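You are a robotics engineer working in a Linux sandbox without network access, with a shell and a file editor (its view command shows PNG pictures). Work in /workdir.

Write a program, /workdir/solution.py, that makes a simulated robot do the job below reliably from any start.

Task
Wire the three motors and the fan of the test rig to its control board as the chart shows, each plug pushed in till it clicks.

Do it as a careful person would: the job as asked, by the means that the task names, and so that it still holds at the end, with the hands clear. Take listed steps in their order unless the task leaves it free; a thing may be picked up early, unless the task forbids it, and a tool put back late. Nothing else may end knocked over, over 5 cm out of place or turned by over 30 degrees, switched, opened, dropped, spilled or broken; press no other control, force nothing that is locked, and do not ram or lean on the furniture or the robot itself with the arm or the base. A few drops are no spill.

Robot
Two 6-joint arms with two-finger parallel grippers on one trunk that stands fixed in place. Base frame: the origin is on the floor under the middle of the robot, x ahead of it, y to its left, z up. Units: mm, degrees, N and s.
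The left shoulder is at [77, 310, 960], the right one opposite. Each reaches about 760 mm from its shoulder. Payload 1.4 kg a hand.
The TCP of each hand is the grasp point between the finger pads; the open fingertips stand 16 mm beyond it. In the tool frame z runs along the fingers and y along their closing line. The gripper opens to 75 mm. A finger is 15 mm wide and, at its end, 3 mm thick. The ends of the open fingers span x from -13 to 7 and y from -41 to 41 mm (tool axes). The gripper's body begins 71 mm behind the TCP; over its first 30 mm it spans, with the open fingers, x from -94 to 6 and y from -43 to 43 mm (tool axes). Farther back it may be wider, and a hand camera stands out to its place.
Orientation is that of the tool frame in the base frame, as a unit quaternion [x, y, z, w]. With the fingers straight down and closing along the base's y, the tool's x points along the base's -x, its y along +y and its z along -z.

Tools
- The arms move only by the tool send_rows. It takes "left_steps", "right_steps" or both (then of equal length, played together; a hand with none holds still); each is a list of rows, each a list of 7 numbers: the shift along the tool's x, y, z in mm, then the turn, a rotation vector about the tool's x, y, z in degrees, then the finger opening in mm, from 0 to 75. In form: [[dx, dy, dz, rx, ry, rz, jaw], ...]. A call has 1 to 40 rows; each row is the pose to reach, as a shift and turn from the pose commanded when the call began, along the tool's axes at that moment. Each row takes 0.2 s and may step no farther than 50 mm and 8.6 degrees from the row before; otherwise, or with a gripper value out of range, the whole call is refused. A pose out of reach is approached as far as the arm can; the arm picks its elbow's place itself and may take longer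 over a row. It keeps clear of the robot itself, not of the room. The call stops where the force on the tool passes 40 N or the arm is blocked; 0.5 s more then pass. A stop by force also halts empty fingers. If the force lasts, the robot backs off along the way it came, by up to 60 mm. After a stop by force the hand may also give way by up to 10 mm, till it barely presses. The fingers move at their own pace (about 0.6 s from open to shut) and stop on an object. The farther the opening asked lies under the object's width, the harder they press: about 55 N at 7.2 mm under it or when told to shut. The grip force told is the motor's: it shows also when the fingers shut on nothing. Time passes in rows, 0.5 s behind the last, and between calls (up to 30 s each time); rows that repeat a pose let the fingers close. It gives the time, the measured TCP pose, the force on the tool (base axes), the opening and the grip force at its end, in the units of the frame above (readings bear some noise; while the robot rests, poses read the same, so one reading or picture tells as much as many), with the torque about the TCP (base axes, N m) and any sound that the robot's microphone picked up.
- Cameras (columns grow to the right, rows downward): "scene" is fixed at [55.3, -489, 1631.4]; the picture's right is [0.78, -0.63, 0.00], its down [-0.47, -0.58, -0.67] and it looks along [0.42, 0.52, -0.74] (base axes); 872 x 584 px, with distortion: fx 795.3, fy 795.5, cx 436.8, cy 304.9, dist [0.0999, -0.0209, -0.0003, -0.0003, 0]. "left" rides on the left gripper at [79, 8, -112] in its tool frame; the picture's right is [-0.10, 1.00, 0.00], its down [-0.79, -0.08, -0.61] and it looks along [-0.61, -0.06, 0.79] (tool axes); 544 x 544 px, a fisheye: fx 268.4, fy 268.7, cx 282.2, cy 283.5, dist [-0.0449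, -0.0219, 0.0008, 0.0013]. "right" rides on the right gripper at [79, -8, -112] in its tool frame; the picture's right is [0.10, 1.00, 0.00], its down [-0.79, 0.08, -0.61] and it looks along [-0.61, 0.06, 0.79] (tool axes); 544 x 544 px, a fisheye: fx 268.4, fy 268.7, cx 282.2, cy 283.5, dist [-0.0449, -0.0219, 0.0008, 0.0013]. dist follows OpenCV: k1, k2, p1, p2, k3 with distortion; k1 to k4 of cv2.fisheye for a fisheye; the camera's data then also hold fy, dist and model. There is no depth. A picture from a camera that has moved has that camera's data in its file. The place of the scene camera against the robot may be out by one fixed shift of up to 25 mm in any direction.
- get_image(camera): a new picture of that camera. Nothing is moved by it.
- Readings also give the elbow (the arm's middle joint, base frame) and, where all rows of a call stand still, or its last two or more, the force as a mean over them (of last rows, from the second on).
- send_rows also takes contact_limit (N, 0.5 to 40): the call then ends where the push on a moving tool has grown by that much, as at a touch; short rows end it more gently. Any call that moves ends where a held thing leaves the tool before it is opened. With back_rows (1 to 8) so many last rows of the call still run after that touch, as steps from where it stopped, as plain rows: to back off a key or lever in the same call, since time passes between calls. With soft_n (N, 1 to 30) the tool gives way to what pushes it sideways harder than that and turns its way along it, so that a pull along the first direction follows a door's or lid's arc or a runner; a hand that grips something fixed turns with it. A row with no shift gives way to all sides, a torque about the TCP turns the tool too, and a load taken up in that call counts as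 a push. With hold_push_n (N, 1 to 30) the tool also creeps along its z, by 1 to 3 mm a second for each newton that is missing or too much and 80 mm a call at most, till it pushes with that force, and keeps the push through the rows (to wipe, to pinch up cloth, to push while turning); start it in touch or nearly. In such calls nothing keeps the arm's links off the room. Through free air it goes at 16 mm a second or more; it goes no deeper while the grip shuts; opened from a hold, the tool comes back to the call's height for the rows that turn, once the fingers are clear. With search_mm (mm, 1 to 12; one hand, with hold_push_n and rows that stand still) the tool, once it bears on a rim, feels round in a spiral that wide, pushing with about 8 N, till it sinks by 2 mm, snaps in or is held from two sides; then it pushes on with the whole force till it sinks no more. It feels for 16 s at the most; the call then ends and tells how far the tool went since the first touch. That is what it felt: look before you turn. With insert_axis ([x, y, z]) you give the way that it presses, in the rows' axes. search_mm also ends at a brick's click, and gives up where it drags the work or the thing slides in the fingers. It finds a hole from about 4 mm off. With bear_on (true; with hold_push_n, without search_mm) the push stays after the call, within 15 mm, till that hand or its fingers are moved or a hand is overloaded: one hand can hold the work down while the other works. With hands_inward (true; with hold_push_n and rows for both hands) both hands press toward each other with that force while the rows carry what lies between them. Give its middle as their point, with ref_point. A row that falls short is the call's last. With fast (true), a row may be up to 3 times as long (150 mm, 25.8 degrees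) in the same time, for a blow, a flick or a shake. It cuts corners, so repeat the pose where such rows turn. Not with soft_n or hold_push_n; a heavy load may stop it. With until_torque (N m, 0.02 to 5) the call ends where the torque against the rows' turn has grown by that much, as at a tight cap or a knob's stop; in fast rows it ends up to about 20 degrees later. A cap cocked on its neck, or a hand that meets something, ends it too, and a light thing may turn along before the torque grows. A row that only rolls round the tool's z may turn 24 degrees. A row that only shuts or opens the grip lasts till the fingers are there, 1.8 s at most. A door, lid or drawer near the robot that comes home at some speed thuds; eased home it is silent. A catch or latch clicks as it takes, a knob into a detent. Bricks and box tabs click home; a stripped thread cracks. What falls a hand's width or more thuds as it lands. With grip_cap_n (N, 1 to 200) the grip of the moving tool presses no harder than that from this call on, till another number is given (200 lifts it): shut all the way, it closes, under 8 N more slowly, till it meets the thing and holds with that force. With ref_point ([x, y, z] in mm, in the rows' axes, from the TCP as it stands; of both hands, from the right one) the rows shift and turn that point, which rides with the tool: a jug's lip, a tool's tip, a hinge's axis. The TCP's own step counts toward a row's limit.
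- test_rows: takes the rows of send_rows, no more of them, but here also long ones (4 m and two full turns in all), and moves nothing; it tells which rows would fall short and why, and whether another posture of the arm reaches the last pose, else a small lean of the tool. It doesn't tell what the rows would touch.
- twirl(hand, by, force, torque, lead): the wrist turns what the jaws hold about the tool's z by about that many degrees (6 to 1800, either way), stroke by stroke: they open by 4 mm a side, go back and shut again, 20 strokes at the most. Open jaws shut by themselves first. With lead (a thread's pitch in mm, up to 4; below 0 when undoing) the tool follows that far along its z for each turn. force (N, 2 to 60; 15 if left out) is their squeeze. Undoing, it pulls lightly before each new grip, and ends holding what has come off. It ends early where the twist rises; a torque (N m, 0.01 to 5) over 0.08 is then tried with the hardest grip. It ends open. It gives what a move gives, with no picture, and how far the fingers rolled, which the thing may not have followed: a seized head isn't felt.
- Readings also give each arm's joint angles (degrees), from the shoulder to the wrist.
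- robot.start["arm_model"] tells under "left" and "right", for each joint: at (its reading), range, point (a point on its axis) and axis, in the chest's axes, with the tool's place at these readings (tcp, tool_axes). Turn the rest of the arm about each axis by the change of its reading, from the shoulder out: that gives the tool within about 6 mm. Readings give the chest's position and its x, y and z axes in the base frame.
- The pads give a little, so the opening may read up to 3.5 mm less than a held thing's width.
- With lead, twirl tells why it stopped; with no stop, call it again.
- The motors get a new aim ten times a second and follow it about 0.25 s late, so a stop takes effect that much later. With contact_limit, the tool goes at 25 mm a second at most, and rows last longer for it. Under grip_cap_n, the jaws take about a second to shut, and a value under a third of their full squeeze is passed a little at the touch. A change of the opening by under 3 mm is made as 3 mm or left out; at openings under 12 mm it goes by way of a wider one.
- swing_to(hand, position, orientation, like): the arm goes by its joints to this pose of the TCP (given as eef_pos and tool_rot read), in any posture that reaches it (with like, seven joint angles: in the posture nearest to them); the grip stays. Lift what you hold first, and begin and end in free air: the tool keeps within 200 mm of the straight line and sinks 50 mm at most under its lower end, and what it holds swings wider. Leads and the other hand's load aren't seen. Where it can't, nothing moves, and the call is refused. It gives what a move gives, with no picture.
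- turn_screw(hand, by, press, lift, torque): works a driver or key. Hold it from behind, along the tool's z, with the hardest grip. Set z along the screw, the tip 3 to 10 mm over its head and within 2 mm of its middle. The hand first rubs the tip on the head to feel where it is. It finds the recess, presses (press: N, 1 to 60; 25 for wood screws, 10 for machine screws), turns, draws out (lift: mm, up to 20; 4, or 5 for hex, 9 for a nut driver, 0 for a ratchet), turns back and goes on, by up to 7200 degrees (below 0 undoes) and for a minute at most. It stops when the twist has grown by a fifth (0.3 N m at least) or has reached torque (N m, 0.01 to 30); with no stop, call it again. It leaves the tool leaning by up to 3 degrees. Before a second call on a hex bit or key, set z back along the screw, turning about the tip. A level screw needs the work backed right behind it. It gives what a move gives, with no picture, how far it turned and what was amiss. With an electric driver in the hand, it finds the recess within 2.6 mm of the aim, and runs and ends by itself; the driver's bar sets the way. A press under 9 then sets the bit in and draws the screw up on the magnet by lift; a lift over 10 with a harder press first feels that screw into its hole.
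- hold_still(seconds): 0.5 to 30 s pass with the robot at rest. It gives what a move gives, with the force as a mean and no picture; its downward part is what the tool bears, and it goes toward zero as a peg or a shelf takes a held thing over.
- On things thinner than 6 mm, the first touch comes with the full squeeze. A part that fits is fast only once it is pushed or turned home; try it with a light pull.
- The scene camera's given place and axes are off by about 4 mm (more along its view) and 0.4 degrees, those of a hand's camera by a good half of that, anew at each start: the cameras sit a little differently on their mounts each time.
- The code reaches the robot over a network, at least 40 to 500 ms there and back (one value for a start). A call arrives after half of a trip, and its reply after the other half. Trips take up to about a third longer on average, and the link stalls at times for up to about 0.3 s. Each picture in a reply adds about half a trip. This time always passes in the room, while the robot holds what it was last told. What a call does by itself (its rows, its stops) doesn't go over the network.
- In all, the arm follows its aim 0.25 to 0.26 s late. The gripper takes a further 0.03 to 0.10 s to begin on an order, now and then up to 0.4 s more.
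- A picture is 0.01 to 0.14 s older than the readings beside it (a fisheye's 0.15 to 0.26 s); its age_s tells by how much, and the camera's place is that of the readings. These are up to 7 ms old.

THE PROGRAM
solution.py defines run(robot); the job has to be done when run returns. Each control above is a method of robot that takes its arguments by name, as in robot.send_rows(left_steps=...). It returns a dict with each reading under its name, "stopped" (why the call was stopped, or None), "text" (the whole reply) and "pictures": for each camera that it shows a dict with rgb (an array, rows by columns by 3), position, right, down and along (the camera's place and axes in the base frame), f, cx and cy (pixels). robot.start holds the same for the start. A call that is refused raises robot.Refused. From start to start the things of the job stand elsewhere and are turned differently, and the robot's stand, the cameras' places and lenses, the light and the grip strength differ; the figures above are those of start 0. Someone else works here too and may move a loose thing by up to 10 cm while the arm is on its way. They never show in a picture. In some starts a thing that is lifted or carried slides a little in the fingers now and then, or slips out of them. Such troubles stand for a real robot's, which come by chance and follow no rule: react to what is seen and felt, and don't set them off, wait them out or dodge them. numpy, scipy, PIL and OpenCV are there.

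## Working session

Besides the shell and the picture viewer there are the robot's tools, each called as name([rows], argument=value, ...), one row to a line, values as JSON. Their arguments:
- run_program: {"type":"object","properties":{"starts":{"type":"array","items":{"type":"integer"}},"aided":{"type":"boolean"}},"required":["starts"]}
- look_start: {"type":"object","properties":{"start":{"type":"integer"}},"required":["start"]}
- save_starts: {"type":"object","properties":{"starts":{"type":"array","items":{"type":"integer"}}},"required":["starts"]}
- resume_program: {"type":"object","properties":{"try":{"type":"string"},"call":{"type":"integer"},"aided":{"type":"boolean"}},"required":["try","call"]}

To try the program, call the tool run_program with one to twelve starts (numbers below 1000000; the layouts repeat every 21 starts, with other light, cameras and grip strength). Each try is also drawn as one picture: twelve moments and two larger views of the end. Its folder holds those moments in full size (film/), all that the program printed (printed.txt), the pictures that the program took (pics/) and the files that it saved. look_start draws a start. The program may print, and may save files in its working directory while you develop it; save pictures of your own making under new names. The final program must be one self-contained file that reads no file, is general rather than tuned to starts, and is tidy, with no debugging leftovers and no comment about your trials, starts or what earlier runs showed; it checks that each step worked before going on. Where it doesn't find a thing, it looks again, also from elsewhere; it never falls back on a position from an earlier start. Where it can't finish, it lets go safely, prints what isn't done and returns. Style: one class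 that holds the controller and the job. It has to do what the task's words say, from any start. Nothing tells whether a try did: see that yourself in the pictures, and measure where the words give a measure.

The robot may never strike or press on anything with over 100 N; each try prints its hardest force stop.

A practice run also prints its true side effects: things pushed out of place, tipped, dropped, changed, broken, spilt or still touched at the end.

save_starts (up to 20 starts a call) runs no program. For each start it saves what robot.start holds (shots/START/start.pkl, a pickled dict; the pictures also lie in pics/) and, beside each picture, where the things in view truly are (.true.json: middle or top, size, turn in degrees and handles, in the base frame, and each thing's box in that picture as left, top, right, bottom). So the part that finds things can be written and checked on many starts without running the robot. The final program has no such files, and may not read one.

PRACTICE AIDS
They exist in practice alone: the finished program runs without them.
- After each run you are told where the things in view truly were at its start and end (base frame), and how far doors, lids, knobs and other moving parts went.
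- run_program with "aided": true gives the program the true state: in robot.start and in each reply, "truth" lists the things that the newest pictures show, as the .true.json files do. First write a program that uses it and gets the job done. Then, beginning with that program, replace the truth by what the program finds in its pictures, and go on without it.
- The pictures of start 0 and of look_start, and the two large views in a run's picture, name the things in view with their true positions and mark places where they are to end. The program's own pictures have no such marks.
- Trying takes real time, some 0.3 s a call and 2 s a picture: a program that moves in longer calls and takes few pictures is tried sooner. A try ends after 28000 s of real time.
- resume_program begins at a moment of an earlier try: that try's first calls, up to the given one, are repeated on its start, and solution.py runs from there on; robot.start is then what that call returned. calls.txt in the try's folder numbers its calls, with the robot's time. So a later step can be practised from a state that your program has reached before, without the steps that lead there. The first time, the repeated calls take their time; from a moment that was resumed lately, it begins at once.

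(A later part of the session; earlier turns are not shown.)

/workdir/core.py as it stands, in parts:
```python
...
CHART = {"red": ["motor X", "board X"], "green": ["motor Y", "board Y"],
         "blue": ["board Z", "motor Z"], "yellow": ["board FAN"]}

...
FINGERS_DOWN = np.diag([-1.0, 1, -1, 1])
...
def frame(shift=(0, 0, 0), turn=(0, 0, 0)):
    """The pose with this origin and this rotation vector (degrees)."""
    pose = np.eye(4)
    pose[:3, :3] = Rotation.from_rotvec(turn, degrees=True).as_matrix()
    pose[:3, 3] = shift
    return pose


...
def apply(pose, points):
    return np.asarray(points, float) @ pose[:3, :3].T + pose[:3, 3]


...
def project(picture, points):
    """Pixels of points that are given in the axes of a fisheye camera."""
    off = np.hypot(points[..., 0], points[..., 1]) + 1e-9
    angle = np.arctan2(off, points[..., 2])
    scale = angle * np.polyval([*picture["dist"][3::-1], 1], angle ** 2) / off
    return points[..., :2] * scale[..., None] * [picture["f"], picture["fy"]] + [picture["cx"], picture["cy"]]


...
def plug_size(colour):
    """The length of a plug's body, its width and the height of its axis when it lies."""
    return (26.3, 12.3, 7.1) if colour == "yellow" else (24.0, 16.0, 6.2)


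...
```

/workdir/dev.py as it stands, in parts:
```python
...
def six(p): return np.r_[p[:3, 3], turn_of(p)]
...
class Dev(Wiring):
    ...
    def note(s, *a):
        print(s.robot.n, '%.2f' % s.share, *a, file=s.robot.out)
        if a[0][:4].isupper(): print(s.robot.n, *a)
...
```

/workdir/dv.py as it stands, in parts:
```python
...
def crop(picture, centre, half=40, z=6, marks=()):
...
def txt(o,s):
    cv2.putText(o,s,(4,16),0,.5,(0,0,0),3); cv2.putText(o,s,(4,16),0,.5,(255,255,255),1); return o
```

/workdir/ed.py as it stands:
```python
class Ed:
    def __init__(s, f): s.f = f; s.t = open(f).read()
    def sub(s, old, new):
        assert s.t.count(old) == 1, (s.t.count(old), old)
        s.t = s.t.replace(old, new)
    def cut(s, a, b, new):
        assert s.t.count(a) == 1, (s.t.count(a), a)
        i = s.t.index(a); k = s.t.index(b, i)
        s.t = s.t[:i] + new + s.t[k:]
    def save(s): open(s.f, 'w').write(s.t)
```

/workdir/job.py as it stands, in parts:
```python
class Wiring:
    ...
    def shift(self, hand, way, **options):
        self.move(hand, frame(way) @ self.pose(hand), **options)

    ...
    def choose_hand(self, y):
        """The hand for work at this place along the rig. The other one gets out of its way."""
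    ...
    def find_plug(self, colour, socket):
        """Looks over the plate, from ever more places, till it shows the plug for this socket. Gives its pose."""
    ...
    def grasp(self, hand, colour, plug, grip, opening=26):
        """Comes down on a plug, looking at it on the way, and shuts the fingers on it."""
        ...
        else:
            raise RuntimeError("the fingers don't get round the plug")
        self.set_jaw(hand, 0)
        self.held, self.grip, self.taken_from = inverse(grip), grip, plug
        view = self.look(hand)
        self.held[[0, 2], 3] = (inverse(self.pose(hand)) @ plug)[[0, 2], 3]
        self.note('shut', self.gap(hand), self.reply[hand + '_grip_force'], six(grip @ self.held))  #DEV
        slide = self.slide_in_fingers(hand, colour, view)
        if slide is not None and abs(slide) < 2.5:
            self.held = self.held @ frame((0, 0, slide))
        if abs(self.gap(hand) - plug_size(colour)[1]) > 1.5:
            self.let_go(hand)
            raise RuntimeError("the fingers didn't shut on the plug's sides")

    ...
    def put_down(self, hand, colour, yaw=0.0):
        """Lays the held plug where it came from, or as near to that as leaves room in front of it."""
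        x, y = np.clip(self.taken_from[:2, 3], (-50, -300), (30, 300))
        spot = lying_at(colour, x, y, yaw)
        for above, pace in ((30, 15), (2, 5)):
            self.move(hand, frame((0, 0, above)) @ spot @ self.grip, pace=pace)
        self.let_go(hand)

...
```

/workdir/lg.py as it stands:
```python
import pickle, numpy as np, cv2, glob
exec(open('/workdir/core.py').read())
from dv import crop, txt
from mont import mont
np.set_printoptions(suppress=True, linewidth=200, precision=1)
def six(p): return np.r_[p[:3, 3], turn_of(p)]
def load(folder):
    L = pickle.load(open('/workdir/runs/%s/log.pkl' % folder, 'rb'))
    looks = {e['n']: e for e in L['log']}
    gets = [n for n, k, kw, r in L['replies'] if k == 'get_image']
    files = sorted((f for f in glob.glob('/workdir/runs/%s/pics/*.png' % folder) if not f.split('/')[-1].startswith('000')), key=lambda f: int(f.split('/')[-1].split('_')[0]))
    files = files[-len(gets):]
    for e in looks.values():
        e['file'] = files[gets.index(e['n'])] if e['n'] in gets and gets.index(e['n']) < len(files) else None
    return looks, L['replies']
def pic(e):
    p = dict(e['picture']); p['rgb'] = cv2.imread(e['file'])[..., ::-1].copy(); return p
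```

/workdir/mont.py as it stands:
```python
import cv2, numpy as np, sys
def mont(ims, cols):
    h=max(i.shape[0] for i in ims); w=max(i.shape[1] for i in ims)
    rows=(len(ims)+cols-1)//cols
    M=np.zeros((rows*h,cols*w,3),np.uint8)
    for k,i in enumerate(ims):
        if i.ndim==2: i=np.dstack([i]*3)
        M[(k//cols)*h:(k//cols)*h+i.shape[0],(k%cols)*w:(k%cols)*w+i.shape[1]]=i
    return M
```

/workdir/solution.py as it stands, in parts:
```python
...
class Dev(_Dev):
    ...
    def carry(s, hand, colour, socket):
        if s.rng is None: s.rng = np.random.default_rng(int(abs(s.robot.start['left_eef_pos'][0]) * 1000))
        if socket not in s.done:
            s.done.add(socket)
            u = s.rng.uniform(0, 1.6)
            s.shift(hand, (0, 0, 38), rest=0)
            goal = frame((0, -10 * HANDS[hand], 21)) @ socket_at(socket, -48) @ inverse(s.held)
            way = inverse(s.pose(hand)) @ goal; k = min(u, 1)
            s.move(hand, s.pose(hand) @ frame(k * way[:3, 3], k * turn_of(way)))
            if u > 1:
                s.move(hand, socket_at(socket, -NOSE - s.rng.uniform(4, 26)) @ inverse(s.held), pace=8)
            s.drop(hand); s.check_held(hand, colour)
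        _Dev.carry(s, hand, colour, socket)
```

View /workdir/view/charts.png

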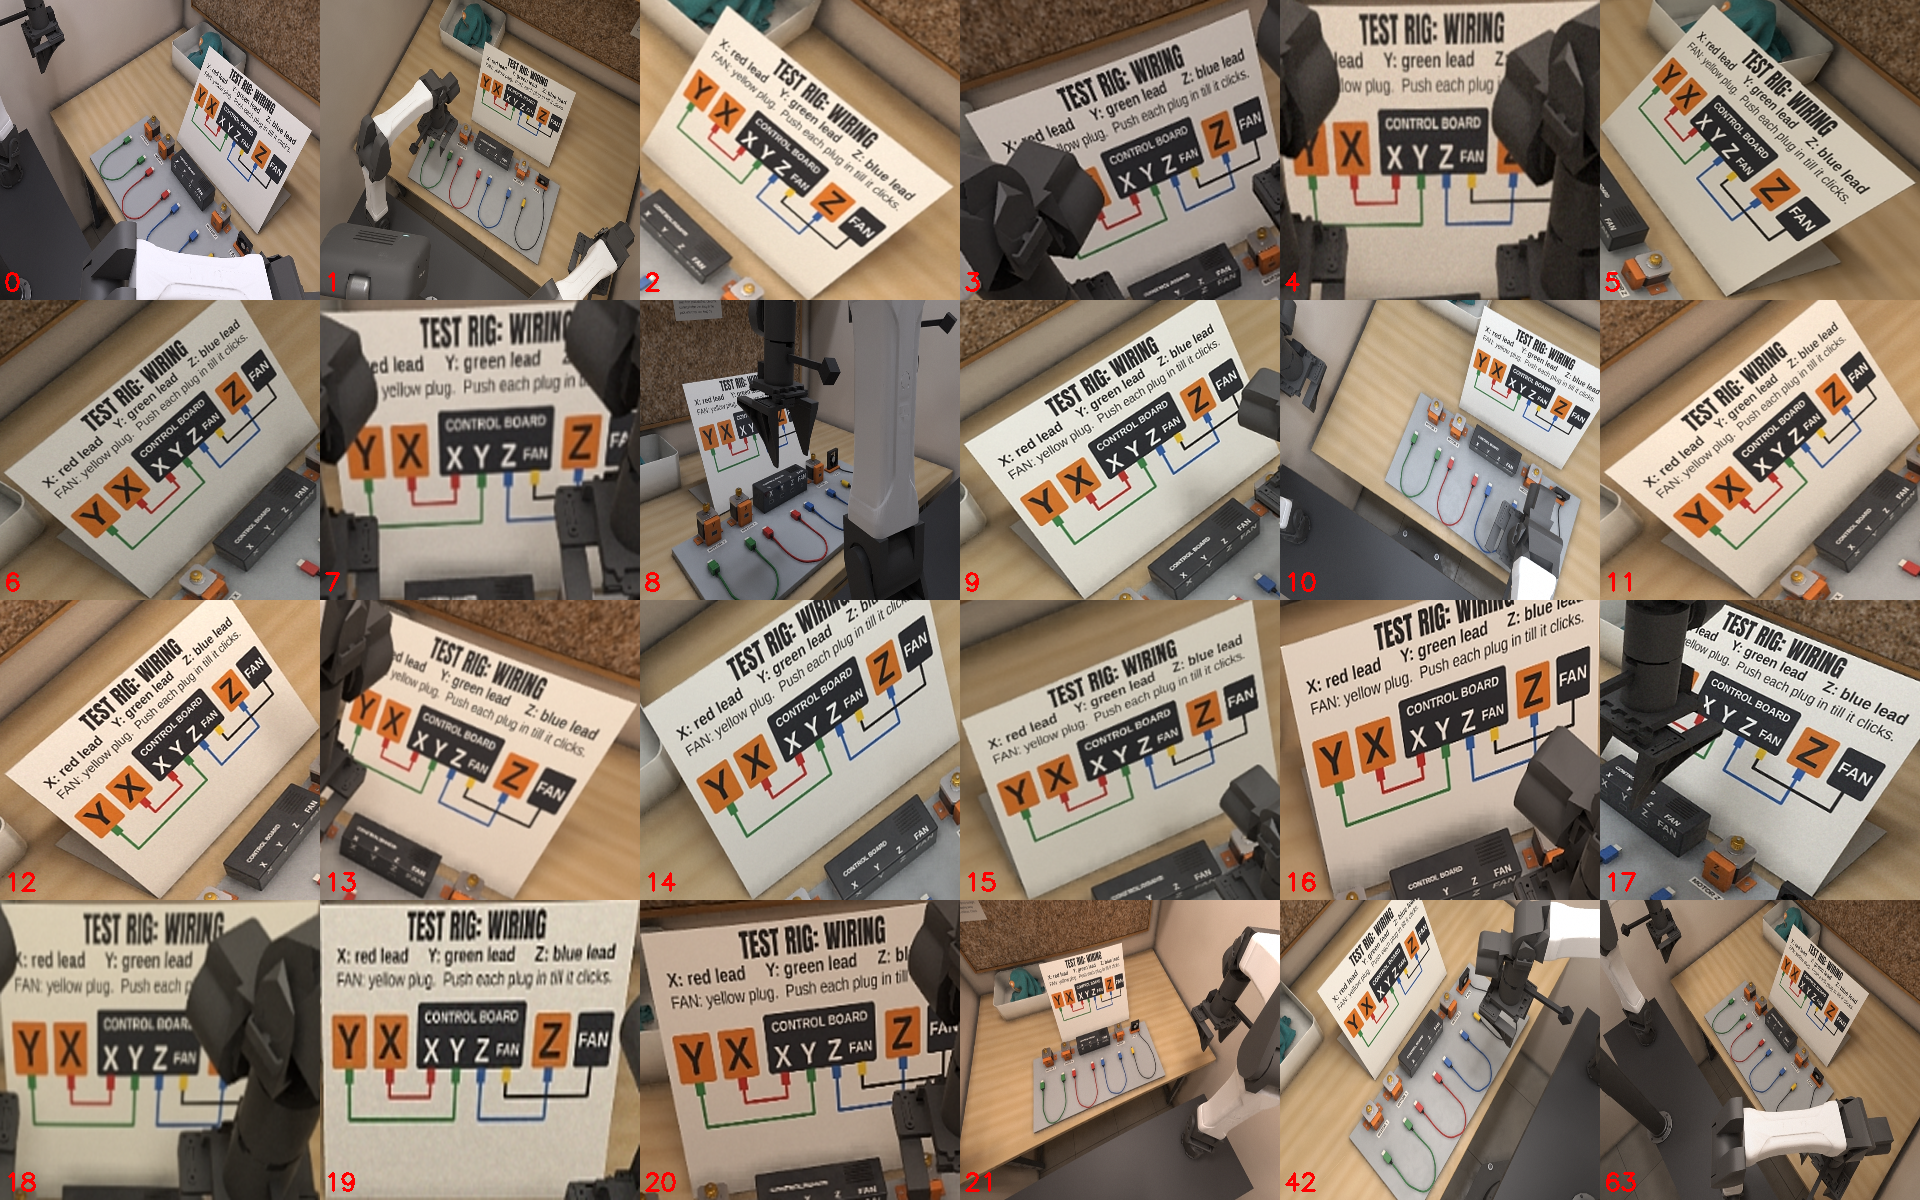

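```bash
cd /workdir && python - <<'E'
from ed import Ed
e=Ed('job.py')
e.sub("""        if slide is not None and abs(slide) < 2.5:
            self.held = self.held @ frame((0, 0, slide))
""","""        if slide is not None and -2.5 < slide < 4:
            tail = max(slide - .5, 0)  # how far the cable held the plug's rear end off the plate
            self.held = self.held @ frame((0, 0, slide - tail), (0, np.degrees(tail / plug_size(colour)[0]), 0))
""")
e.save()
E
cat > askew.py <<'E'

# ---- fault injection: plugs laid down askew and elsewhere ----
_Dev = Dev
class Dev(_Dev):
    done = set(); rng = None
    def connect(s, colour, socket):
        if s.rng is None: s.rng = np.random.default_rng(int(abs(s.robot.start['left_eef_pos'][0]) * 1000))
        if socket not in s.done and socket in ('motor X', 'board Y', 'motor Z', 'board FAN'):
            s.done.add(socket)
            plug = s.find_plug(colour, socket); s.clicked = False
            hand = s.choose_hand(plug[1, 3])
            grip = frame((-12, 0, 18 - plug_size(colour)[2])) @ FINGERS_DOWN
            s.grasp(hand, colour, plug, grip)
            s.shift(hand, (0, 0, 30), rest=0)
            way = s.rng.choice([-1, 1]); yaw = way * s.rng.uniform(70, 120)
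            s.taken_from = frame((s.rng.uniform(-60, 0), way * s.rng.uniform(30, 80), 0)) @ s.taken_from
            s.note('ASKEW', socket, six(s.taken_from)[:2], round(yaw))
            s.put_down(hand, colour, yaw)
        _Dev.connect(s, colour, socket)
E
cat core.py job.py dev.py askew.py > solution.py
```

```text
(no output)
```

run_program(starts=[28,29,30])

```text
start 28: the program ran to its end; ended at 637 s after 387 calls; force stops 0; side effects: none; picture: runs/027_start28/film.png
truly, at the start (base frame, mm): green lead middle [301.0, 195.0, 757.0]; green plug middle [398.0, 245.0, 760.0], turned -90.0 degrees; green plug middle [398.0, 145.0, 760.0], turned -90.0 degrees; red lead middle [301.0, 40.0, 757.0]; red plug middle [398.0, 90.0, 760.0], turned -90.0 degrees; red plug middle [397.0, -10.0, 760.0], turned -90.0 degrees; blue lead middle [301.0, -115.0, 757.0]; blue plug middle [397.0, -65.0, 760.0], turned -90.0 degrees; blue plug middle [397.0, -165.0, 760.0], turned -90.0 degrees; fan lead middle [339.0, -300.0, 756.0]; yellow plug middle [398.0, -240.0, 761.0], turned -90.0 degrees; test rig middle [384.0, -40.0, 782.0], turned -90.0 degrees; wiring chart middle [640.0, -80.0, 873.0], turned -90.0 degrees
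truly, at the end (base frame, mm): green lead middle [377.0, 93.0, 768.0]; green plug middle [458.0, 204.0, 776.0], turned -88.0 degrees; green plug middle [458.0, -19.0, 776.0], turned -93.0 degrees; red lead middle [361.0, 68.0, 763.0]; red plug middle [458.0, 110.0, 776.0], turned -90.0 degrees; red plug middle [458.0, 23.0, 776.0], turned -90.0 degrees; blue lead middle [363.0, -122.0, 764.0]; blue plug middle [458.0, -61.0, 776.0], turned -89.0 degrees; blue plug middle [457.0, -190.0, 776.0], turned -89.0 degrees; fan lead middle [371.0, -213.0, 760.0]; yellow plug middle [458.0, -103.0, 776.0], turned -91.0 degrees; test rig middle [385.0, -40.0, 782.0], turned -90.0 degrees; wiring chart middle [640.0, -80.0, 873.0], turned -90.0 degrees
17 ASKEW motor X [-12.4 186.8] 104
153 ASKEW board Y [ 15.8 106.5] -99
251 ASKEW motor Z [ 12.5 -77.1] 115
305 ASKEW board FAN [ -16.  -238.5] -97
board FAN: the plug had to be turned first
20 18 22 18 20 16 20

start 29: the program ran to its end; ended at 616 s after 482 calls; force stops 0; side effects: none; picture: runs/027_start29/film.png
truly, at the start (base frame, mm): green lead middle [379.0, 286.0, 757.0]; green plug middle [476.0, 337.0, 760.0], turned -90.0 degrees; green plug middle [476.0, 237.0, 760.0], turned -90.0 degrees; red lead middle [380.0, 131.0, 757.0]; red plug middle [477.0, 182.0, 760.0], turned -90.0 degrees; red plug middle [477.0, 82.0, 760.0], turned -90.0 degrees; blue lead middle [382.0, -24.0, 757.0]; blue plug middle [478.0, 27.0, 760.0], turned -90.0 degrees; blue plug middle [479.0, -73.0, 760.0], turned -90.0 degrees; fan lead middle [422.0, -208.0, 756.0]; yellow plug middle [479.0, -149.0, 761.0], turned -90.0 degrees
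truly, at the end (base frame, mm): green lead middle [457.0, 184.0, 765.0]; green plug middle [536.0, 296.0, 776.0], turned -86.0 degrees; green plug middle [539.0, 73.0, 776.0], turned -91.0 degrees; red lead middle [442.0, 152.0, 764.0]; red plug middle [538.0, 202.0, 776.0], turned -89.0 degrees; red plug middle [539.0, 115.0, 776.0], turned -88.0 degrees; blue lead middle [446.0, -32.0, 764.0]; blue plug middle [540.0, 31.0, 776.0], turned -89.0 degrees; blue plug middle [541.0, -98.0, 776.0], turned -90.0 degrees; fan lead middle [455.0, -121.0, 760.0]; yellow plug middle [541.0, -11.0, 776.0], turned -89.0 degrees; test rig middle [467.0, 51.0, 782.0], turned -89.0 degrees
17 ASKEW motor X [  0.1 200.1] 73
motor X: the plug is no longer where it was
motor X: the plug is no longer where it was
motor X: the plug is no longer where it was
motor X: the plug is no longer where it was
motor X: the plug is no longer where it was
motor X: the plug is no longer where it was
motor X: the plug is no longer where it was
motor X: the plug is no longer where it was
175 ASKEW board Y [ -6.6 139.8] -118
board Y: the plug had to be turned first
290 ASKEW motor Z [ 17.8 -76.2] 97
347 ASKEW board FAN [  -7.9 -239.3] -98
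board FAN: the plug had to be turned first
18 14 18 16 18 16 18

start 30: the program ran to its end; ended at 1214 s after 788 calls; force stops 0; side effects: none; picture: runs/027_start30/film.png
truly, at the start (base frame, mm): green lead middle [327.0, 85.0, 757.0]; green plug middle [422.0, 137.0, 760.0], turned -89.0 degrees; green plug middle [425.0, 37.0, 760.0], turned -89.0 degrees; red lead middle [331.0, -71.0, 757.0]; red plug middle [426.0, -18.0, 760.0], turned -89.0 degrees; red plug middle [429.0, -118.0, 760.0], turned -89.0 degrees; blue lead middle [335.0, -225.0, 757.0]; blue plug middle [430.0, -173.0, 760.0], turned -89.0 degrees; blue plug middle [433.0, -273.0, 760.0], turned -89.0 degrees; fan lead middle [378.0, -409.0, 756.0]; yellow plug middle [435.0, -348.0, 761.0], turned -89.0 degrees; test rig middle [417.0, -148.0, 782.0], turned -89.0 degrees; wiring chart middle [700.0, -176.0, 873.0], turned -91.0 degrees
truly, at the end (base frame, mm): green lead middle [407.0, -17.0, 767.0]; green plug middle [484.0, 98.0, 776.0], turned -85.0 degrees; green plug middle [490.0, -125.0, 776.0], turned -89.0 degrees; red lead middle [387.0, -34.0, 761.0]; red plug middle [486.0, 4.0, 776.0], turned -90.0 degrees; red plug middle [481.0, -84.0, 773.0], turned -94.0 degrees; blue lead middle [398.0, -232.0, 764.0]; blue plug middle [491.0, -168.0, 776.0], turned -87.0 degrees; blue plug middle [494.0, -296.0, 776.0], turned -89.0 degrees; fan lead middle [408.0, -321.0, 760.0]; yellow plug middle [492.0, -210.0, 776.0], turned -88.0 degrees; test rig middle [417.0, -148.0, 782.0], turned -89.0 degrees; wiring chart middle [700.0, -176.0, 873.0], turned -91.0 degrees
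17 ASKEW motor X [-17.1  81.3] -84
148 ASKEW board Y [-32.1 262.1] 72
board Y: the plug is no longer where it was
board Y: the plug is no longer where it was
board Y: the plug is no longer where it was
board Y: the plug is no longer where it was
board Y: the plug is no longer where it was
board Y: the plug is no longer where it was
board Y: the fingers don't get round the plug
board Y: the fingers don't get round the plug
302 ASKEW motor Z [ -2.5 -80.6] 79
358 ASKEW board FAN [   7.8 -261.8] -118
board FAN: the plug had to be turned first
board FAN: the plug has slid in the fingers
board Y: the fingers don't get round the plug
board Y: the plug had to be turned first
531 MISS [11.3  0.5  4.7]
543 MISS [11.2 -0.3  8.1]
556 MISS [11.4  1.3  3.9]
569 MISS [11.3  1.7  4.9]
582 MISS [11.4 -0.2  5.2]
board Y: the plug doesn't go into the socket
board Y: the fingers don't get round the plug
board Y: the fingers don't get round the plug
board Y: the plug doesn't click
board Y: the plug doesn't click
Not plugged in: board X
16 16 18 16 20 18 26! 26! 32b! 18
```

```bash
cd /workdir && sed -n 1,75p runs/027_start29/trace.txt | cut -c1-170; echo ......; awk '$1>=140 && $1<=225' runs/027_start30/trace.txt | cut -c1-170; cat v4.py; cat dv.py
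```

```text
3 0.00 calib left [ 1.1  0.3  1.3 -0.   0.2  0.3] 0.98
4 0.86 calib right [ 0.4  0.4  0.7  0.   0.  -0. ] 0.97
6 0.94 socket motor X 0.0 -10.5 0.19
6 0.94 blob red 509 [21.4 29.9 -0.5] 0.77
6 0.94 blob red 487 [ 21.5 130.1  -0.6] 0.94
8 0.93 down 60 0.94 plug [ 21.5 130.1  -0.1] err [-1.5 -1.2 -4.2  0.6 -0.4 -0.4]
10 0.95 down 28 0.94 plug [ 21.6 130.1   0.2] err [ 2.2 -0.7  3.6  0.1 -0.5 -0.7]
12 0.94 down 12 0.75 plug [ 21.5 130.    0.1] err [-1.3 -0.6 -1.7 -0.2  0.5 -0.1]
14 0.93 down 0 0.62 plug [ 21.6 130.    0.5] err [-0.1  0.3 -1.1 -0.1  0.1 -0.4]
16 0.93 shut 15.8 58.0 [0.1 0.  1.1 0.  0.  0. ]
16 0.93 held 15.8 0.0 -0.9 0.72
17 0.93 ASKEW motor X [  0.1 200.1] 73
24 0.93 socket motor X 0.0 -10.7 0.19
24 0.93 blob red 514 [ -8.2 199.6  32. ] 0.6
24 0.93 blob red 510 [22.  29.1  0.6] 0.86
26 0.93 down 60 0.54 plug [ -7.4 199.1  35.6] err [-1.  -2.5  4.2 -1.7 -0.3 -4.2]
28 0.90 down 28 0.45 plug [ -6.7 201.4  39.4] err [ 0.7  0.6  1.9 -0.7 -0.1 -3.4]
28 0.90 trouble motor X the plug is no longer where it was
32 0.94 socket motor X 0.0 -11.0 0.19
32 0.94 blob red 515 [ -7.1 198.1  29.8] 0.6
32 0.94 blob red 512 [22.  29.1  0.7] 0.86
34 0.92 down 60 0.56 plug [ -7.1 198.9  35.2] err [-2.3 -3.1  1.4 -1.1  0.2 -6.3]
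36 0.90 down 28 0.44 plug [ -6.7 200.9  38.6] err [-0.5  0.5  1.2 -0.3  0.2 -3.2]
36 0.90 trouble motor X the plug is no longer where it was
39 0.94 socket motor X 0.0 -11.0 0.19
39 0.94 blob red 519 [ -7.3 198.4  29.7] 0.6
39 0.94 blob red 521 [22.  29.1  0.5] 0.86
41 0.92 down 60 0.55 plug [ -6.9 198.8  34.9] err [-3.3 -3.  -1.  -1.   0.3 -6.4]
43 0.90 down 28 0.41 plug [ -6.5 200.8  38.3] err [ 0.5  1.   2.7 -0.4 -0.1 -2.7]
43 0.90 trouble motor X the plug is no longer where it was
47 0.94 socket motor X 0.0 -10.6 0.19
47 0.94 blob red 534 [ -7.4 198.3  29.5] 0.64
47 0.94 blob red 498 [22.1 29.4  1.3] 0.89
49 0.92 down 60 0.56 plug [ -6.7 198.9  35.1] err [-2.2 -2.2  0.3 -1.1  0.1 -6.7]
51 0.90 down 28 0.53 plug [ -6.6 200.7  38.8] err [ 1.3  1.5  0.8 -0.4  0.2 -3.4]
53 0.88 down 12 0.45 plug [ -6.5 204.   43.1] err [-2.6 -2.7 -0.2 -0.4  0.1 -4.4]
55 0.87 down 0 0.3 plug [ -4.1 201.2  36.5] err [-0.4 -2.1  6.7 -0.2 -0.7  2.3]
57 0.87 down 0 0.24 plug [ -4.  202.1  37.4] err [-0.7 -3.   6.7 -0.2 -0.8  1.3]
57 0.87 trouble motor X the plug is no longer where it was
61 0.94 socket motor X 0.0 -11.1 0.19
61 0.94 blob red 530 [ -5.8 198.2  30.1] 0.61
61 0.94 blob red 513 [22.  29.   0.6] 0.86
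63 0.93 down 60 0.58 plug [ -5.7 198.9  35.5] err [-1.  -2.7 -0.9 -0.8  0.4 -6.5]
65 0.91 down 28 0.46 plug [ -5.1 200.9  38.4] err [-0.1  0.6  1.7 -0.9 -0.2 -2.3]
65 0.91 trouble motor X the plug is no longer where it was
68 0.94 socket motor X 0.0 -11.0 0.19
68 0.94 blob red 519 [ -6.4 198.8  31. ] 0.62
68 0.94 blob red 513 [22.1 29.1  0.9] 0.86
70 0.92 down 60 0.56 plug [ -6.  198.6  35.1] err [-4.1 -0.4 -0.5 -0.8  0.5 -5.2]
72 0.90 down 28 0.49 plug [ -5.4 200.8  38.7] err [ 0.5 -0.3  2.7 -0.7 -0.2 -3.3]
72 0.90 trouble motor X the plug is no longer where it was
76 0.94 socket motor X 0.0 -10.9 0.19
76 0.94 blob red 521 [ -6.  198.   28.8] 0.62
76 0.94 blob red 504 [22.  29.1  0.4] 0.81
78 0.91 down 60 0.56 plug [ -5.8 198.3  34.4] err [-2.3 -2.2  0.4 -1.   0.5 -6.9]
80 0.90 down 28 0.49 plug [ -5.4 200.7  38.4] err [ 0.7  0.1  2.5 -0.6 -0.3 -3.6]
80 0.90 trouble motor X the plug is no longer where it was
84 0.93 socket motor X 0.0 -11.0 0.19
84 0.93 blob red 524 [ -6.1 198.5  31.1] 0.63
84 0.93 blob red 513 [22.1 29.2  0.8] 0.86
86 0.93 down 60 0.59 plug [ -6.  198.6  35.6] err [-1.4 -1.6  0.  -1.2  0.4 -5.3]
88 0.91 down 28 0.47 plug [ -5.9 200.5  39.3] err [ 0.8 -0.7  3.5 -0.7 -0.3 -3.3]
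88 0.91 trouble motor X the plug is no longer where it was
92 0.95 socket board X 0.0 -2.0 0.0
92 0.95 blob red 518 [ -6.1 198.3  30.2] 0.59
92 0.95 blob red 520 [22.2 29.1  0.5] 0.86
94 0.94 down 60 0.97 plug [22.1 29.6  2.4] err [-0.9 -4.2  1.9 -0.4  0.4 -2.8]
96 0.91 down 28 0.99 plug [22.1 29.7  2.4] err [-2.4  0.2 -0.9 -0.3  0.3  0.1]
98 0.89 down 12 0.98 plug [22.5 29.6  2.5] err [ 0.5 -1.4  2.9 -0.4 -0.   0.1]
100 0.84 down 0 0.94 plug [23.7 29.9  3.8] err [-1.8  0.5 -0.3  0.1  0.3 -1.2]
102 0.84 shut 15.8 58.1 [1.9 0.  0.2 0.  0.  0. ]
102 0.84 held 15.8 -0.5 0.0 0.95
105 0.91 held 15.8 -0.4 -0.5 0.76
107 0.87 held 15.8 -0.4 -0.0 1.0
107 0.87 near 26 [0.1 1.4 2.6] [-0.3 -0.   0.1] [-0.8, 0.0, -0.6]
......
141 0.93 down 28 0.94 plug [ 21.8 184.7  11.4] err [-0.7 -0.4  0.3 -0.1  0.1  0.9]
143 0.92 down 12 0.87 plug [ 21.8 184.4  11.4] err [ 0.  -1.8  1.5  0.1 -0.2 -0. ]
145 0.92 down 0 0.8 plug [ 21.8 184.6  11.8] err [-0.7 -0.9  0.2  0.  -0.2 -0.6]
147 0.91 shut 15.9 57.8 [0.8 0.  0.1 0.  0.  0. ]
147 0.91 held 15.9 0.1 -0.9 0.78
148 0.91 ASKEW board Y [-32.1 262.1] 72
157 0.95 socket board Y 0.0 -2.0 0.0
157 0.95 blob green 536 [-16.3 272.3  73.1] 0.87
160 0.88 down 60 0.45 plug [-17.1 271.4  75.4] err [ 3.6 -1.8  6.  -1.5  2.3 -2.5]
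160 0.88 trouble board Y the plug is no longer where it was
165 0.92 socket board Y 0.0 -2.0 0.0
165 0.92 blob green 535 [-16.1 272.1  73.3] 0.88
168 0.88 down 60 0.41 plug [-17.1 271.5  76. ] err [ 2.4  1.5  0.5  0.2 -0.2 -2.5]
168 0.88 trouble board Y the plug is no longer where it was
175 0.94 socket board Y 0.0 -2.0 0.0
175 0.94 blob green 538 [-16.3 271.9  73.2] 0.86
178 0.87 down 60 0.45 plug [-17.2 271.1  76. ] err [ 0.6  1.9  2.   0.   0.2 -3.2]
178 0.87 trouble board Y the plug is no longer where it was
184 0.94 socket board Y 0.0 -2.0 0.0
184 0.94 blob green 550 [-16.5 271.8  73.1] 0.85
187 0.87 down 60 0.74 plug [-18.4 267.   75.5] err [ 5.7  2.   0.4  0.2 -0.1 -2.6]
189 0.95 down 28 0.66 plug [-18.6 268.1  76.7] err [-1.4 -2.2  1.7 -0.2  0.2 -1.3]
191 0.95 down 12 0.5 plug [-18.5 269.   77.6] err [-2.6  0.2  0.4 -0.1  0.1 -1.1]
193 0.97 down 0 0.19 plug [-18.6 268.8  76.5] err [-2.6 -1.3  1.8 -0.3  0.2  0.1]
193 0.97 trouble board Y the plug is no longer where it was
198 0.94 socket board Y 0.0 -2.0 0.0
198 0.94 blob green 504 [-11.4 273.7  72. ] 0.88
201 0.87 down 60 0.47 plug [-12.3 272.9  75.3] err [ 2.3  1.8  1.7 -0.  -0.3 -3.4]
201 0.87 trouble board Y the plug is no longer where it was
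207 0.93 socket board Y 0.0 -2.0 0.0
207 0.93 blob green 520 [-11.3 273.6  72.5] 0.86
210 0.88 down 60 0.44 plug [-12.2 272.4  74. ] err [ 1.5  3.5  0.4  0.2 -0.2 -1.9]
210 0.88 trouble board Y the plug is no longer where it was
217 0.94 socket board Y 0.0 -2.0 0.0
217 0.94 blob green 528 [-11.7 273.2  72.4] 0.89
220 0.88 down 60 0.71 plug [-13.6 268.5  74.9] err [ 5.   2.   2.2 -0.1 -0.2 -2.9]
222 0.96 down 28 0.74 plug [-13.7 269.8  76.1] err [-1.5 -1.8 -0.1 -0.1  0.2 -1. ]
224 0.95 down 12 0.61 plug [-13.6 270.4  77.3] err [-2.1 -0.9  1.  -0.   0.2 -1.5]
from lg import *
import sys
exec(open('/workdir/job.py').read().split('def run(robot)')[0])
class W(Wiring):
    def __init__(s, e): s.plugged = e['plugged']; s.found = []
    def note(s, *a): pass
    def match_plug(s, view, colour, guess, *a):
        r = Wiring.match_plug(view, colour, guess, *a); s.found.append((guess, *r)); return r
ims = []
for a in sys.argv[1:]:
    folder, ns = a.split(':'); looks, replies = load(folder)
    for n in map(int, ns.split(',')):
        e = looks[n]; p = pic(e); w = W(e)
        view = dict(picture=p, colours=without_shade(p), seen=e['seen'], mask=free_mask(p, [apply(inverse(e['mount']), s) for s in hand_solids(e['gap'])], 2))
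        w.lying_plugs(view, e['colour'])
        for g, pl, sh in w.found:
            part = in_sight(plug_model(e['colour']), p, e['seen'] @ pl, view['mask'])
            raw = Wiring.match_plug(dict(view, colours=p), e['colour'], g)
            print(n, six(g)[[0, 1, 5]], six(pl)[[0, 1, 5]], round(sh, 2), 'raw', six(raw[0])[[0, 1, 5]], round(raw[1], 2))
            ims.append(txt(crop(p, project(p, apply(e['seen'] @ pl, (-12, 0, 0))), 30, 5, [(part['pixel'][::2], (255, 255, 255))]), '%d %.2f' % (n, sh)))
cv2.imwrite('view/a.png', mont(ims, 4))
"""dev drawing"""
import cv2, numpy as np
from mont import mont
def crop(picture, centre, half=40, z=6, marks=()):
    im=picture['rgb'][...,::-1]
    cx,cy=int(centre[0]),int(centre[1])
    M=np.array([[z,0,(half-cx+.5)*z-.5],[0,z,(half-cy+.5)*z-.5]],float)
    o=cv2.warpAffine(im,M,(2*half*z,2*half*z),flags=cv2.INTER_CUBIC)
    o=np.clip(255*(o/255.)**.75,0,255).astype(np.uint8)
    for P,col in marks:
        for p in P:
            q=M@[p[0],p[1],1]; cv2.circle(o,(int(q[0]*8),int(q[1]*8)),8,col,-1,cv2.LINE_AA,3)
    return np.ascontiguousarray(o[::-1,::-1])
def txt(o,s):
    cv2.putText(o,s,(4,16),0,.5,(0,0,0),3); cv2.putText(o,s,(4,16),0,.5,(255,255,255),1); return o
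```

```bash
cd /workdir && cat lg.py; cat > v5.py <<'E'
from lg import *
import sys
ims=[]
for a in sys.argv[1:]:
    folder, at, ns = a.split(':'); looks, replies = load(folder); at=[float(x) for x in at.split(',')]
    for n in map(int, ns.split(',')):
        e = looks[n]; p = pic(e)
        ims.append(txt(crop(p, project(p, apply(e['seen'], at)), 60, 3), '%s %d' % (folder[-2:], n)))
cv2.imwrite('view/a.png', mont(ims, 4))
E
python v5.py 027_start29:-18,195,8:24,26,28,53,55,57 027_start30:-20,260,8:157,160,187,189,191,193; awk '$1>=225 && $1<=300' runs/027_start30/trace.txt | cut -c1-170 | head -40; echo ....; awk '$1>=440' runs/027_start30/trace.txt | cut -c1-170 | grep -v " near \| held " | head -150
```

```text
import pickle, numpy as np, cv2, glob
exec(open('/workdir/core.py').read())
from dv import crop, txt
from mont import mont
np.set_printoptions(suppress=True, linewidth=200, precision=1)
def six(p): return np.r_[p[:3, 3], turn_of(p)]
def load(folder):
    L = pickle.load(open('/workdir/runs/%s/log.pkl' % folder, 'rb'))
    looks = {e['n']: e for e in L['log']}
    gets = [n for n, k, kw, r in L['replies'] if k == 'get_image']
    files = sorted((f for f in glob.glob('/workdir/runs/%s/pics/*.png' % folder) if not f.split('/')[-1].startswith('000')), key=lambda f: int(f.split('/')[-1].split('_')[0]))
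    files = files[-len(gets):]
    for e in looks.values():
        e['file'] = files[gets.index(e['n'])] if e['n'] in gets and gets.index(e['n']) < len(files) else None
    return looks, L['replies']
def pic(e):
    p = dict(e['picture']); p['rgb'] = cv2.imread(e['file'])[..., ::-1].copy(); return p
226 0.97 down 0 0.65 plug [ -9.7 269.   74.1] err [-1.6  3.8  1.7 -0.3  0.2  3. ]
228 0.97 down 0 0.71 plug [ -8.2 268.7  72.1] err [-1.5  4.3  1.9  0.4  0.1  1.8]
230 0.96 down 0 0.72 plug [ -7.1 268.8  71.8] err [-1.5  4.6  1.5  0.6  0.2  0.3]
230 0.96 trouble board Y the fingers don't get round the plug
236 0.95 socket board Y 0.0 -2.0 0.0
236 0.95 blob green 518 [ -6.  274.5  71.8] 0.91
239 0.88 down 60 0.77 plug [ -8.  269.8  73.5] err [ 6.6  2.   0.8 -0.5  0.1 -1.5]
241 0.96 down 28 0.64 plug [ -7.8 271.   74.2] err [-1.1 -1.2  0.6  0.6  0.1 -0.8]
243 0.96 down 12 0.61 plug [ -7.7 271.6  75.2] err [-2.4 -1.6  1.1 -0.6  0.1 -1.2]
245 0.97 down 0 0.68 plug [ -2.7 270.   68.8] err [-2.4  3.7  2.2 -0.5  0.   6.3]
247 0.95 down 0 0.78 plug [  0.3 269.7  69.1] err [-1.7  4.7  1.7  0.4  0.3 -0. ]
249 0.96 down 0 0.72 plug [  0.7 270.1  67.4] err [-2.2  4.5  1.6  0.9  0.3  1.2]
249 0.96 trouble board Y the fingers don't get round the plug
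255 0.91 socket board Z 0.0 -2.0 0.0
255 0.91 blob blue 406 [  21.1 -125.1    0.7] 0.85
255 0.91 blob blue 470 [ 20.8 -24.9   0.7] 0.61
257 0.87 down 60 0.92 plug [ 21.3 -24.9  -0.3] err [ 3.1 -1.5  0.3 -0.5  0.3  1.1]
259 0.84 down 28 1.0 plug [ 21.3 -25.   -0.1] err [ 0.9 -0.1 -0.4 -0.3 -0.1  0. ]
261 0.80 down 12 0.97 plug [ 20.8 -25.1  -0.8] err [ 0.7 -0.3  0.1 -0.2 -0.3  0.2]
263 0.75 down 0 0.94 plug [ 21.5 -25.   -1.1] err [-1.2  0.8 -0.7  0.1 -0.   0.6]
265 0.78 shut 15.9 58.0 [1.5 0.  1.1 0.  0.  0. ]
265 0.78 held 15.9 0.4 -0.1 0.95
268 0.85 held 15.9 -0.0 -0.4 1.0
270 0.82 held 15.9 0.3 0.0 0.86
270 0.82 near 26 [-3.9  1.9 -0.3] [-0.2  0.1 -0. ] [-0.6, 0.1, -0.1]
272 0.86 held 15.9 0.3 0.0 1.0
272 0.86 near 16 [ 1.8  1.2 -0.6] [-0.  -0.5 -0.1] [-0.3, -0.1, 0.4]
274 0.89 held 15.9 0.4 -0.0 1.0
274 0.89 near 8 [0.6 0.5 0.2] [ 0.  -0.9 -0.1] [-0.8, 0.4, 0.6]
276 0.90 held 15.9 0.4 -0.0 0.95
276 0.90 near 3 [ 0.4 -0.2 -1. ] [-0.  -0.8 -0.2] [0.1, 0.1, 0.7]
279 0.92 tip [ 4.2  0.  -0.5] [ 0.7 -1.1 -0.2] [-6.4, 0.7, -1.7] False
280 0.92 push 12 1.2 [-9.5, -0.67, -1.48] False
281 0.92 push 14 2.1 [-10.15, -0.6, -3.17] False
282 !! send_rows None snap
282 0.92 push 16 6.0 [-8.75, -0.59, -5.74] True
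282 0.92 result right 26 16 True
285 0.90 tip [ 9.3 -0.1 -0.4] [ 1.  -1.7  0.1] [-2.2, -0.8, 0.9] True
289 0.91 socket board Z 1.0 -3.3 0.89
291 0.85 socket motor Z 0.0 -3.8 0.31
....
441 0.89 socket board FAN 1.0 -1.2 1.0
443 0.84 socket motor Z 1.0 -2.4 0.94
445 0.92 socket board FAN 1.0 -1.1 1.0
447 0.94 socket board Z 1.0 -3.4 0.71
449 0.95 socket board Y 0.0 -2.0 0.0
451 0.93 socket board Y 0.0 -2.0 0.0
453 0.94 socket board X 1.0 -2.2 0.85
455 0.89 socket motor X 1.0 -2.9 0.92
459 0.91 socket motor Y 1.0 -2.7 0.86
463 0.93 socket board Y 0.0 -2.0 0.0
463 0.93 blob green 480 [ -1.  274.3  70.6] 0.97
466 0.88 down 60 0.84 plug [ -1.8 270.9  71.2] err [ 3.7  2.6  1.3 -1.7  2.3 -1.2]
468 0.96 down 28 0.65 plug [ -1.9 271.9  72.5] err [-2.6 -1.4  1.6 -0.   0.6 -1.1]
470 0.96 down 12 0.59 plug [ -1.9 272.5  73.5] err [-2.5 -1.5  0.5  0.2  0.2 -1.4]
472 0.96 down 0 0.69 plug [  3.2 271.6  67. ] err [-2.8  4.2  2.  -0.5  0.2  6.3]
474 0.96 down 0 0.65 plug [  5.7 271.2  67.1] err [-1.7  4.5  1.9  0.3  0.   0.2]
476 0.96 down 0 0.76 plug [  5.9 271.2  69.2] err [-1.4  4.   1.4  0.8  0.1 -2.7]
476 0.96 trouble board Y the fingers don't get round the plug
482 0.94 socket board Y 0.0 -2.0 0.0
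482 0.94 blob green 453 [  4.9 274.2  69.8] 0.96
485 0.89 down 60 0.79 plug [  3.8 271.9  71.4] err [ 4.7  1.9  0.7 -0.2  0.2 -1.3]
487 0.96 down 28 0.67 plug [  4.  272.5  71.2] err [-1.2 -0.5  0.3  0.2  0.1  0.4]
489 0.96 down 12 0.55 plug [  4.  272.8  72.2] err [-1.6 -0.7  0.2 -0.   0.1 -0.9]
491 0.96 down 0 0.49 plug [  4.1 273.3  72.5] err [-2.   0.2  0.3  0.1  0.  -1. ]
493 0.95 shut 16.3 57.5 [1.5 0.  0.6 0.  0.  0. ]
499 0.95 trouble board Y the plug had to be turned first
505 0.95 socket board Y 0.0 -2.0 0.0
505 0.95 blob green 684 [  4.8 271.3  30.5] 0.79
507 0.87 down 60 0.77 plug [  7.6 269.8  27.3] err [-1.3 -4.3 -3.   0.2  0.5  3.7]
509 0.80 down 28 0.59 plug [ 10.3 269.5  25.6] err [-1.2  0.9  1.8  0.3 -0.2  2.3]
511 0.65 down 12 0.6 plug [ 10.5 270.3  25.1] err [-5.2  0.9 -0.5 -0.3  0.6  1.7]
513 0.66 down 0 0.41 plug [ 12.2 269.4  24.7] err [-4.7  3.   1.3 -0.   0.   1. ]
515 0.67 down 0 0.32 plug [ 12.8 271.4  26.3] err [-3.9  2.4  1.2  0.   0.2 -1.1]
517 0.62 shut 16.3 58.1 [-0.2  0.  -1.9  0.   0.   0. ]
531 0.90 tip [11.3  0.5  4.7] [ 0.6 -1.9 -0.3] [-7.0, 0.0, 0.4] False
531 0.90 MISS [11.3  0.5  4.7]
543 0.90 tip [11.2 -0.3  8.1] [ 0.5 -2.3 -0.8] [-5.6, 1.2, -1.6] False
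543 0.90 MISS [11.2 -0.3  8.1]
556 0.90 tip [11.4  1.3  3.9] [ 0.9 -2.6 -0.4] [-8.1, 0.2, 0.1] False
556 0.90 MISS [11.4  1.3  3.9]
569 0.91 tip [11.3  1.7  4.9] [ 0.7 -2.8 -0.6] [-8.2, 0.9, 0.4] False
569 0.91 MISS [11.3  1.7  4.9]
582 0.90 tip [11.4 -0.2  5.2] [ 1.  -2.7 -0.5] [-8.4, 0.4, 0.7] False
582 0.90 MISS [11.4 -0.2  5.2]
584 0.90 trouble board Y the plug doesn't go into the socket
588 !! send_rows None pop
594 0.91 socket board Y 0.0 -2.0 0.0
594 0.91 blob green 658 [  2.5 259.5  31. ] 0.78
596 0.91 down 60 0.7 plug [  5.9 256.9  26.4] err [-1.2 -2.1 -1.4  0.1 -0.3  4.6]
598 0.74 down 28 0.61 plug [  8.5 256.1  23.8] err [-2.   1.1  2.8  0.4  0.2  4.2]
600 0.73 down 12 0.48 plug [ 10.6 255.8  20.5] err [-6.2  0.3 -0.9 -0.3  0.6  4.1]
602 0.70 down 0 0.52 plug [  7.8 257.4  27.8] err [-1.   0.9  4.1  0.3 -0.1 -3.4]
604 0.70 down 0 0.5 plug [  7.7 258.5  27.4] err [ 0.8  1.9  4.  -0.2 -0.5  0.2]
606 0.66 down 0 0.45 plug [  8.5 257.3  28.7] err [ 1.1  3.5  3.5  0.2 -0.6 -0.5]
606 0.66 trouble board Y the fingers don't get round the plug
610 0.93 socket board Y 0.0 -2.0 0.0
610 0.93 blob green 631 [  2.5 258.9  32.6] 0.8
612 0.92 down 60 0.74 plug [  5.6 256.8  29.8] err [-0.3 -2.2 -1.4  0.7  0.   2.7]
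614 0.75 down 28 0.68 plug [  8.1 257.1  27.8] err [-1.5 -0.1  1.6 -0.2 -0.   2.6]
616 0.69 down 12 0.51 plug [  9.6 256.8  25.7] err [-5.7  0.   0.3  0.   0.5  3.4]
618 0.72 down 0 0.49 plug [  8.8 254.8  20.5] err [-1.5  3.9  3.3  0.4  0.1  6.1]
620 0.70 down 0 0.35 plug [  6.2 256.9  28.7] err [ 1.2  1.7  3.3  0.2 -0.  -2.3]
622 0.71 down 0 0.36 plug [  6.5 256.2  26.2] err [ 3.5  2.7  3.1  0.3 -0.3 -0.4]
622 0.71 trouble board Y the fingers don't get round the plug
626 0.94 socket board Y 0.0 -2.0 0.0
626 0.94 blob green 622 [  0.8 258.   39.5] 0.88
628 0.87 down 60 0.63 plug [  2.  258.   37.4] err [-0.9 -6.  -1.   0.7  0.5  1.5]
630 0.81 down 28 0.56 plug [  3.7 257.6  37.2] err [ 0.2  0.9  0.2  0.4 -0.2  0.8]
632 0.73 down 12 0.54 plug [  4.5 257.3  35.5] err [-0.4  0.7  1.4 -0.  -0.1  2. ]
634 0.67 down 0 0.48 plug [  3.2 255.7  35.4] err [ 1.5 -0.2 -0.4 -0.   0.1  0.2]
636 0.69 shut 16.3 57.8 [0.3 0.  0.5 0.  0.  0. ]
650 0.89 tip [ 4.4 -1.5  0.8] [ 0.2 -1.6 -0.4] [-9.7, 0.6, 1.5] False
651 0.89 push 12 0.7 [-10.63, -0.08, 0.1] False
652 0.89 push 14 1.6 [-13.93, -0.71, 1.68] False
653 0.89 push 16 2.1 [-13.38, -0.48, -1.41] False
654 0.89 push 18 2.4 [-15.39, -1.07, 0.12] False
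655 0.89 push 20 7.1 [-13.74, 0.34, 0.02] False
656 0.89 push 22 7.4 [-13.95, 0.35, -0.19] False
657 0.89 push 24 7.9 [-17.2, 0.6, 4.24] False
658 0.89 push 26 8.3 [-20.17, 0.36, 7.81] False
658 0.89 result right 26 26 False
661 0.88 tip [ 8.  -0.2 -5.3] [ 0.7 -1.8 -0.6] [-0.5, -0.1, 2.6] False
661 0.88 trouble board Y the plug doesn't click
670 0.89 socket board Y 1.0 -10.2 0.93
672 0.89 socket board Y 1.0 -9.4 0.87
674 0.86 socket board Y 1.0 -9.9 0.74
684 0.89 shut 15.5 58.1 [1.4 0.  0.6 0.  0.  0. ]
686 0.91 tip [ 0.6  0.2 -0. ] [-0.2 -0.2 -1.1] [-9.7, -0.4, 1.8] False
687 0.91 push 12 0.7 [-12.12, -0.61, 3.16] False
688 0.91 push 14 1.3 [-12.53, -0.65, 2.05] False
689 0.91 push 16 1.7 [-15.27, -0.64, 2.52] False
690 0.91 push 18 2.6 [-15.93, -0.25, 1.34] False
691 0.91 push 20 2.5 [-18.49, -0.99, 6.32] False
692 0.91 push 22 2.6 [-20.66, -1.59, 8.5] False
693 0.91 push 24 2.8 [-20.57, -1.19, 9.26] False
694 0.91 push 26 3.2 [-21.54, -0.34, 10.06] False
694 0.91 result right 26 26 False
697 0.91 tip [ 1.7  0.  -0.3] [ 0.   0.1 -1.2] [2.7, -0.5, 0.2] False
701 0.83 brace [-54 172   0] [-52.  171.6  22.7   0.1  -0.9   0.5]
703 0.83 braced [5.9, -0.3, 26.4]
705 0.83 push 12 0.5 [-11.45, -0.42, 0.82] False
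706 0.83 push 14 1.6 [-13.07, 0.06, 1.8] False
707 0.83 push 16 1.9 [-13.85, 0.56, 1.03] False
708 0.83 push 18 2.7 [-16.69, -0.47, 1.8] False
709 0.83 push 20 3.6 [-17.42, 0.22, 1.39] False
710 0.83 push 22 4.0 [-19.41, 0.6, 1.54] False
711 0.83 push 24 4.0 [-20.69, 0.29, 5.74] False
712 0.83 push 26 3.8 [-23.35, -0.14, 9.47] False
713 0.83 push 28 3.8 [-23.36, 0.02, 10.55] False
714 0.83 push 30 4.4 [-25.4, 0.25, 14.12] False
715 0.83 push 32 4.8 [-27.51, 0.21, 17.97] False
715 0.83 result right 32 32 False
725 0.78 tip [-37.8  -3.4  -7.5] [-0.5  0.7 -2. ] [0.1, -0.4, 0.0] False
725 0.78 trouble board Y the plug doesn't click
733 0.91 socket board Y 0.0 -2.0 0.0
733 0.91 blob green 498 [ 29.2  14.1 -40.7] 0.9
735 0.88 down 60 0.97 plug [ 28.8  14.6 -40.8] err [ 2.8  1.4  2.7 -0.3 -1.6  0.2]
737 0.87 down 28 0.98 plug [ 28.9  14.6 -40.4] err [-1.3  1.   1.7 -0.   0.  -0.5]
739 0.79 down 12 0.93 plug [ 29.   14.7 -40.2] err [-0.2  0.4 -0.5 -0.1 -0.2 -0.4]
741 0.76 down 0 0.89 plug [ 29.5  14.5 -40.6] err [-0.3 -0.4  0.1  0.1 -0.4  0.4]
743 0.76 shut 15.5 58.1 [0.5 0.  0.3 0.  0.  0. ]
757 0.90 tip [3.  0.  0.4] [-0.  -0.9 -0.2] [-8.4, 0.8, 0.5] False
758 0.90 push 12 0.8 [-9.89, -0.46, -1.15] False
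759 0.90 push 14 2.0 [-11.84, 0.29, -0.36] False
760 0.90 push 16 3.7 [-11.89, -0.28, -3.35] False
761 !! send_rows None snap
761 0.90 push 18 7.1 [-13.58, -0.55, -1.38] True
761 0.90 result right 26 18 True
764 0.91 tip [ 8.6 -0.   0.3] [ 0.5 -1.6 -0.2] [-0.7, -0.5, 0.5] True
768 0.91 socket board Y 1.0 -1.7 0.8
770 0.84 socket motor Z 1.0 -2.3 0.94
772 0.91 socket board FAN 1.0 -1.8 1.0
774 0.94 socket board Z 1.0 -2.6 0.88
776 0.95 socket board Y 1.0 -2.7 0.81
778 0.94 socket board X 1.0 -12.5 0.8
780 0.96 socket board X 1.0 -12.7 0.68
782 0.91 socket motor X 1.0 -2.8 0.95
786 0.91 socket motor Y 1.0 -2.5 0.86
```

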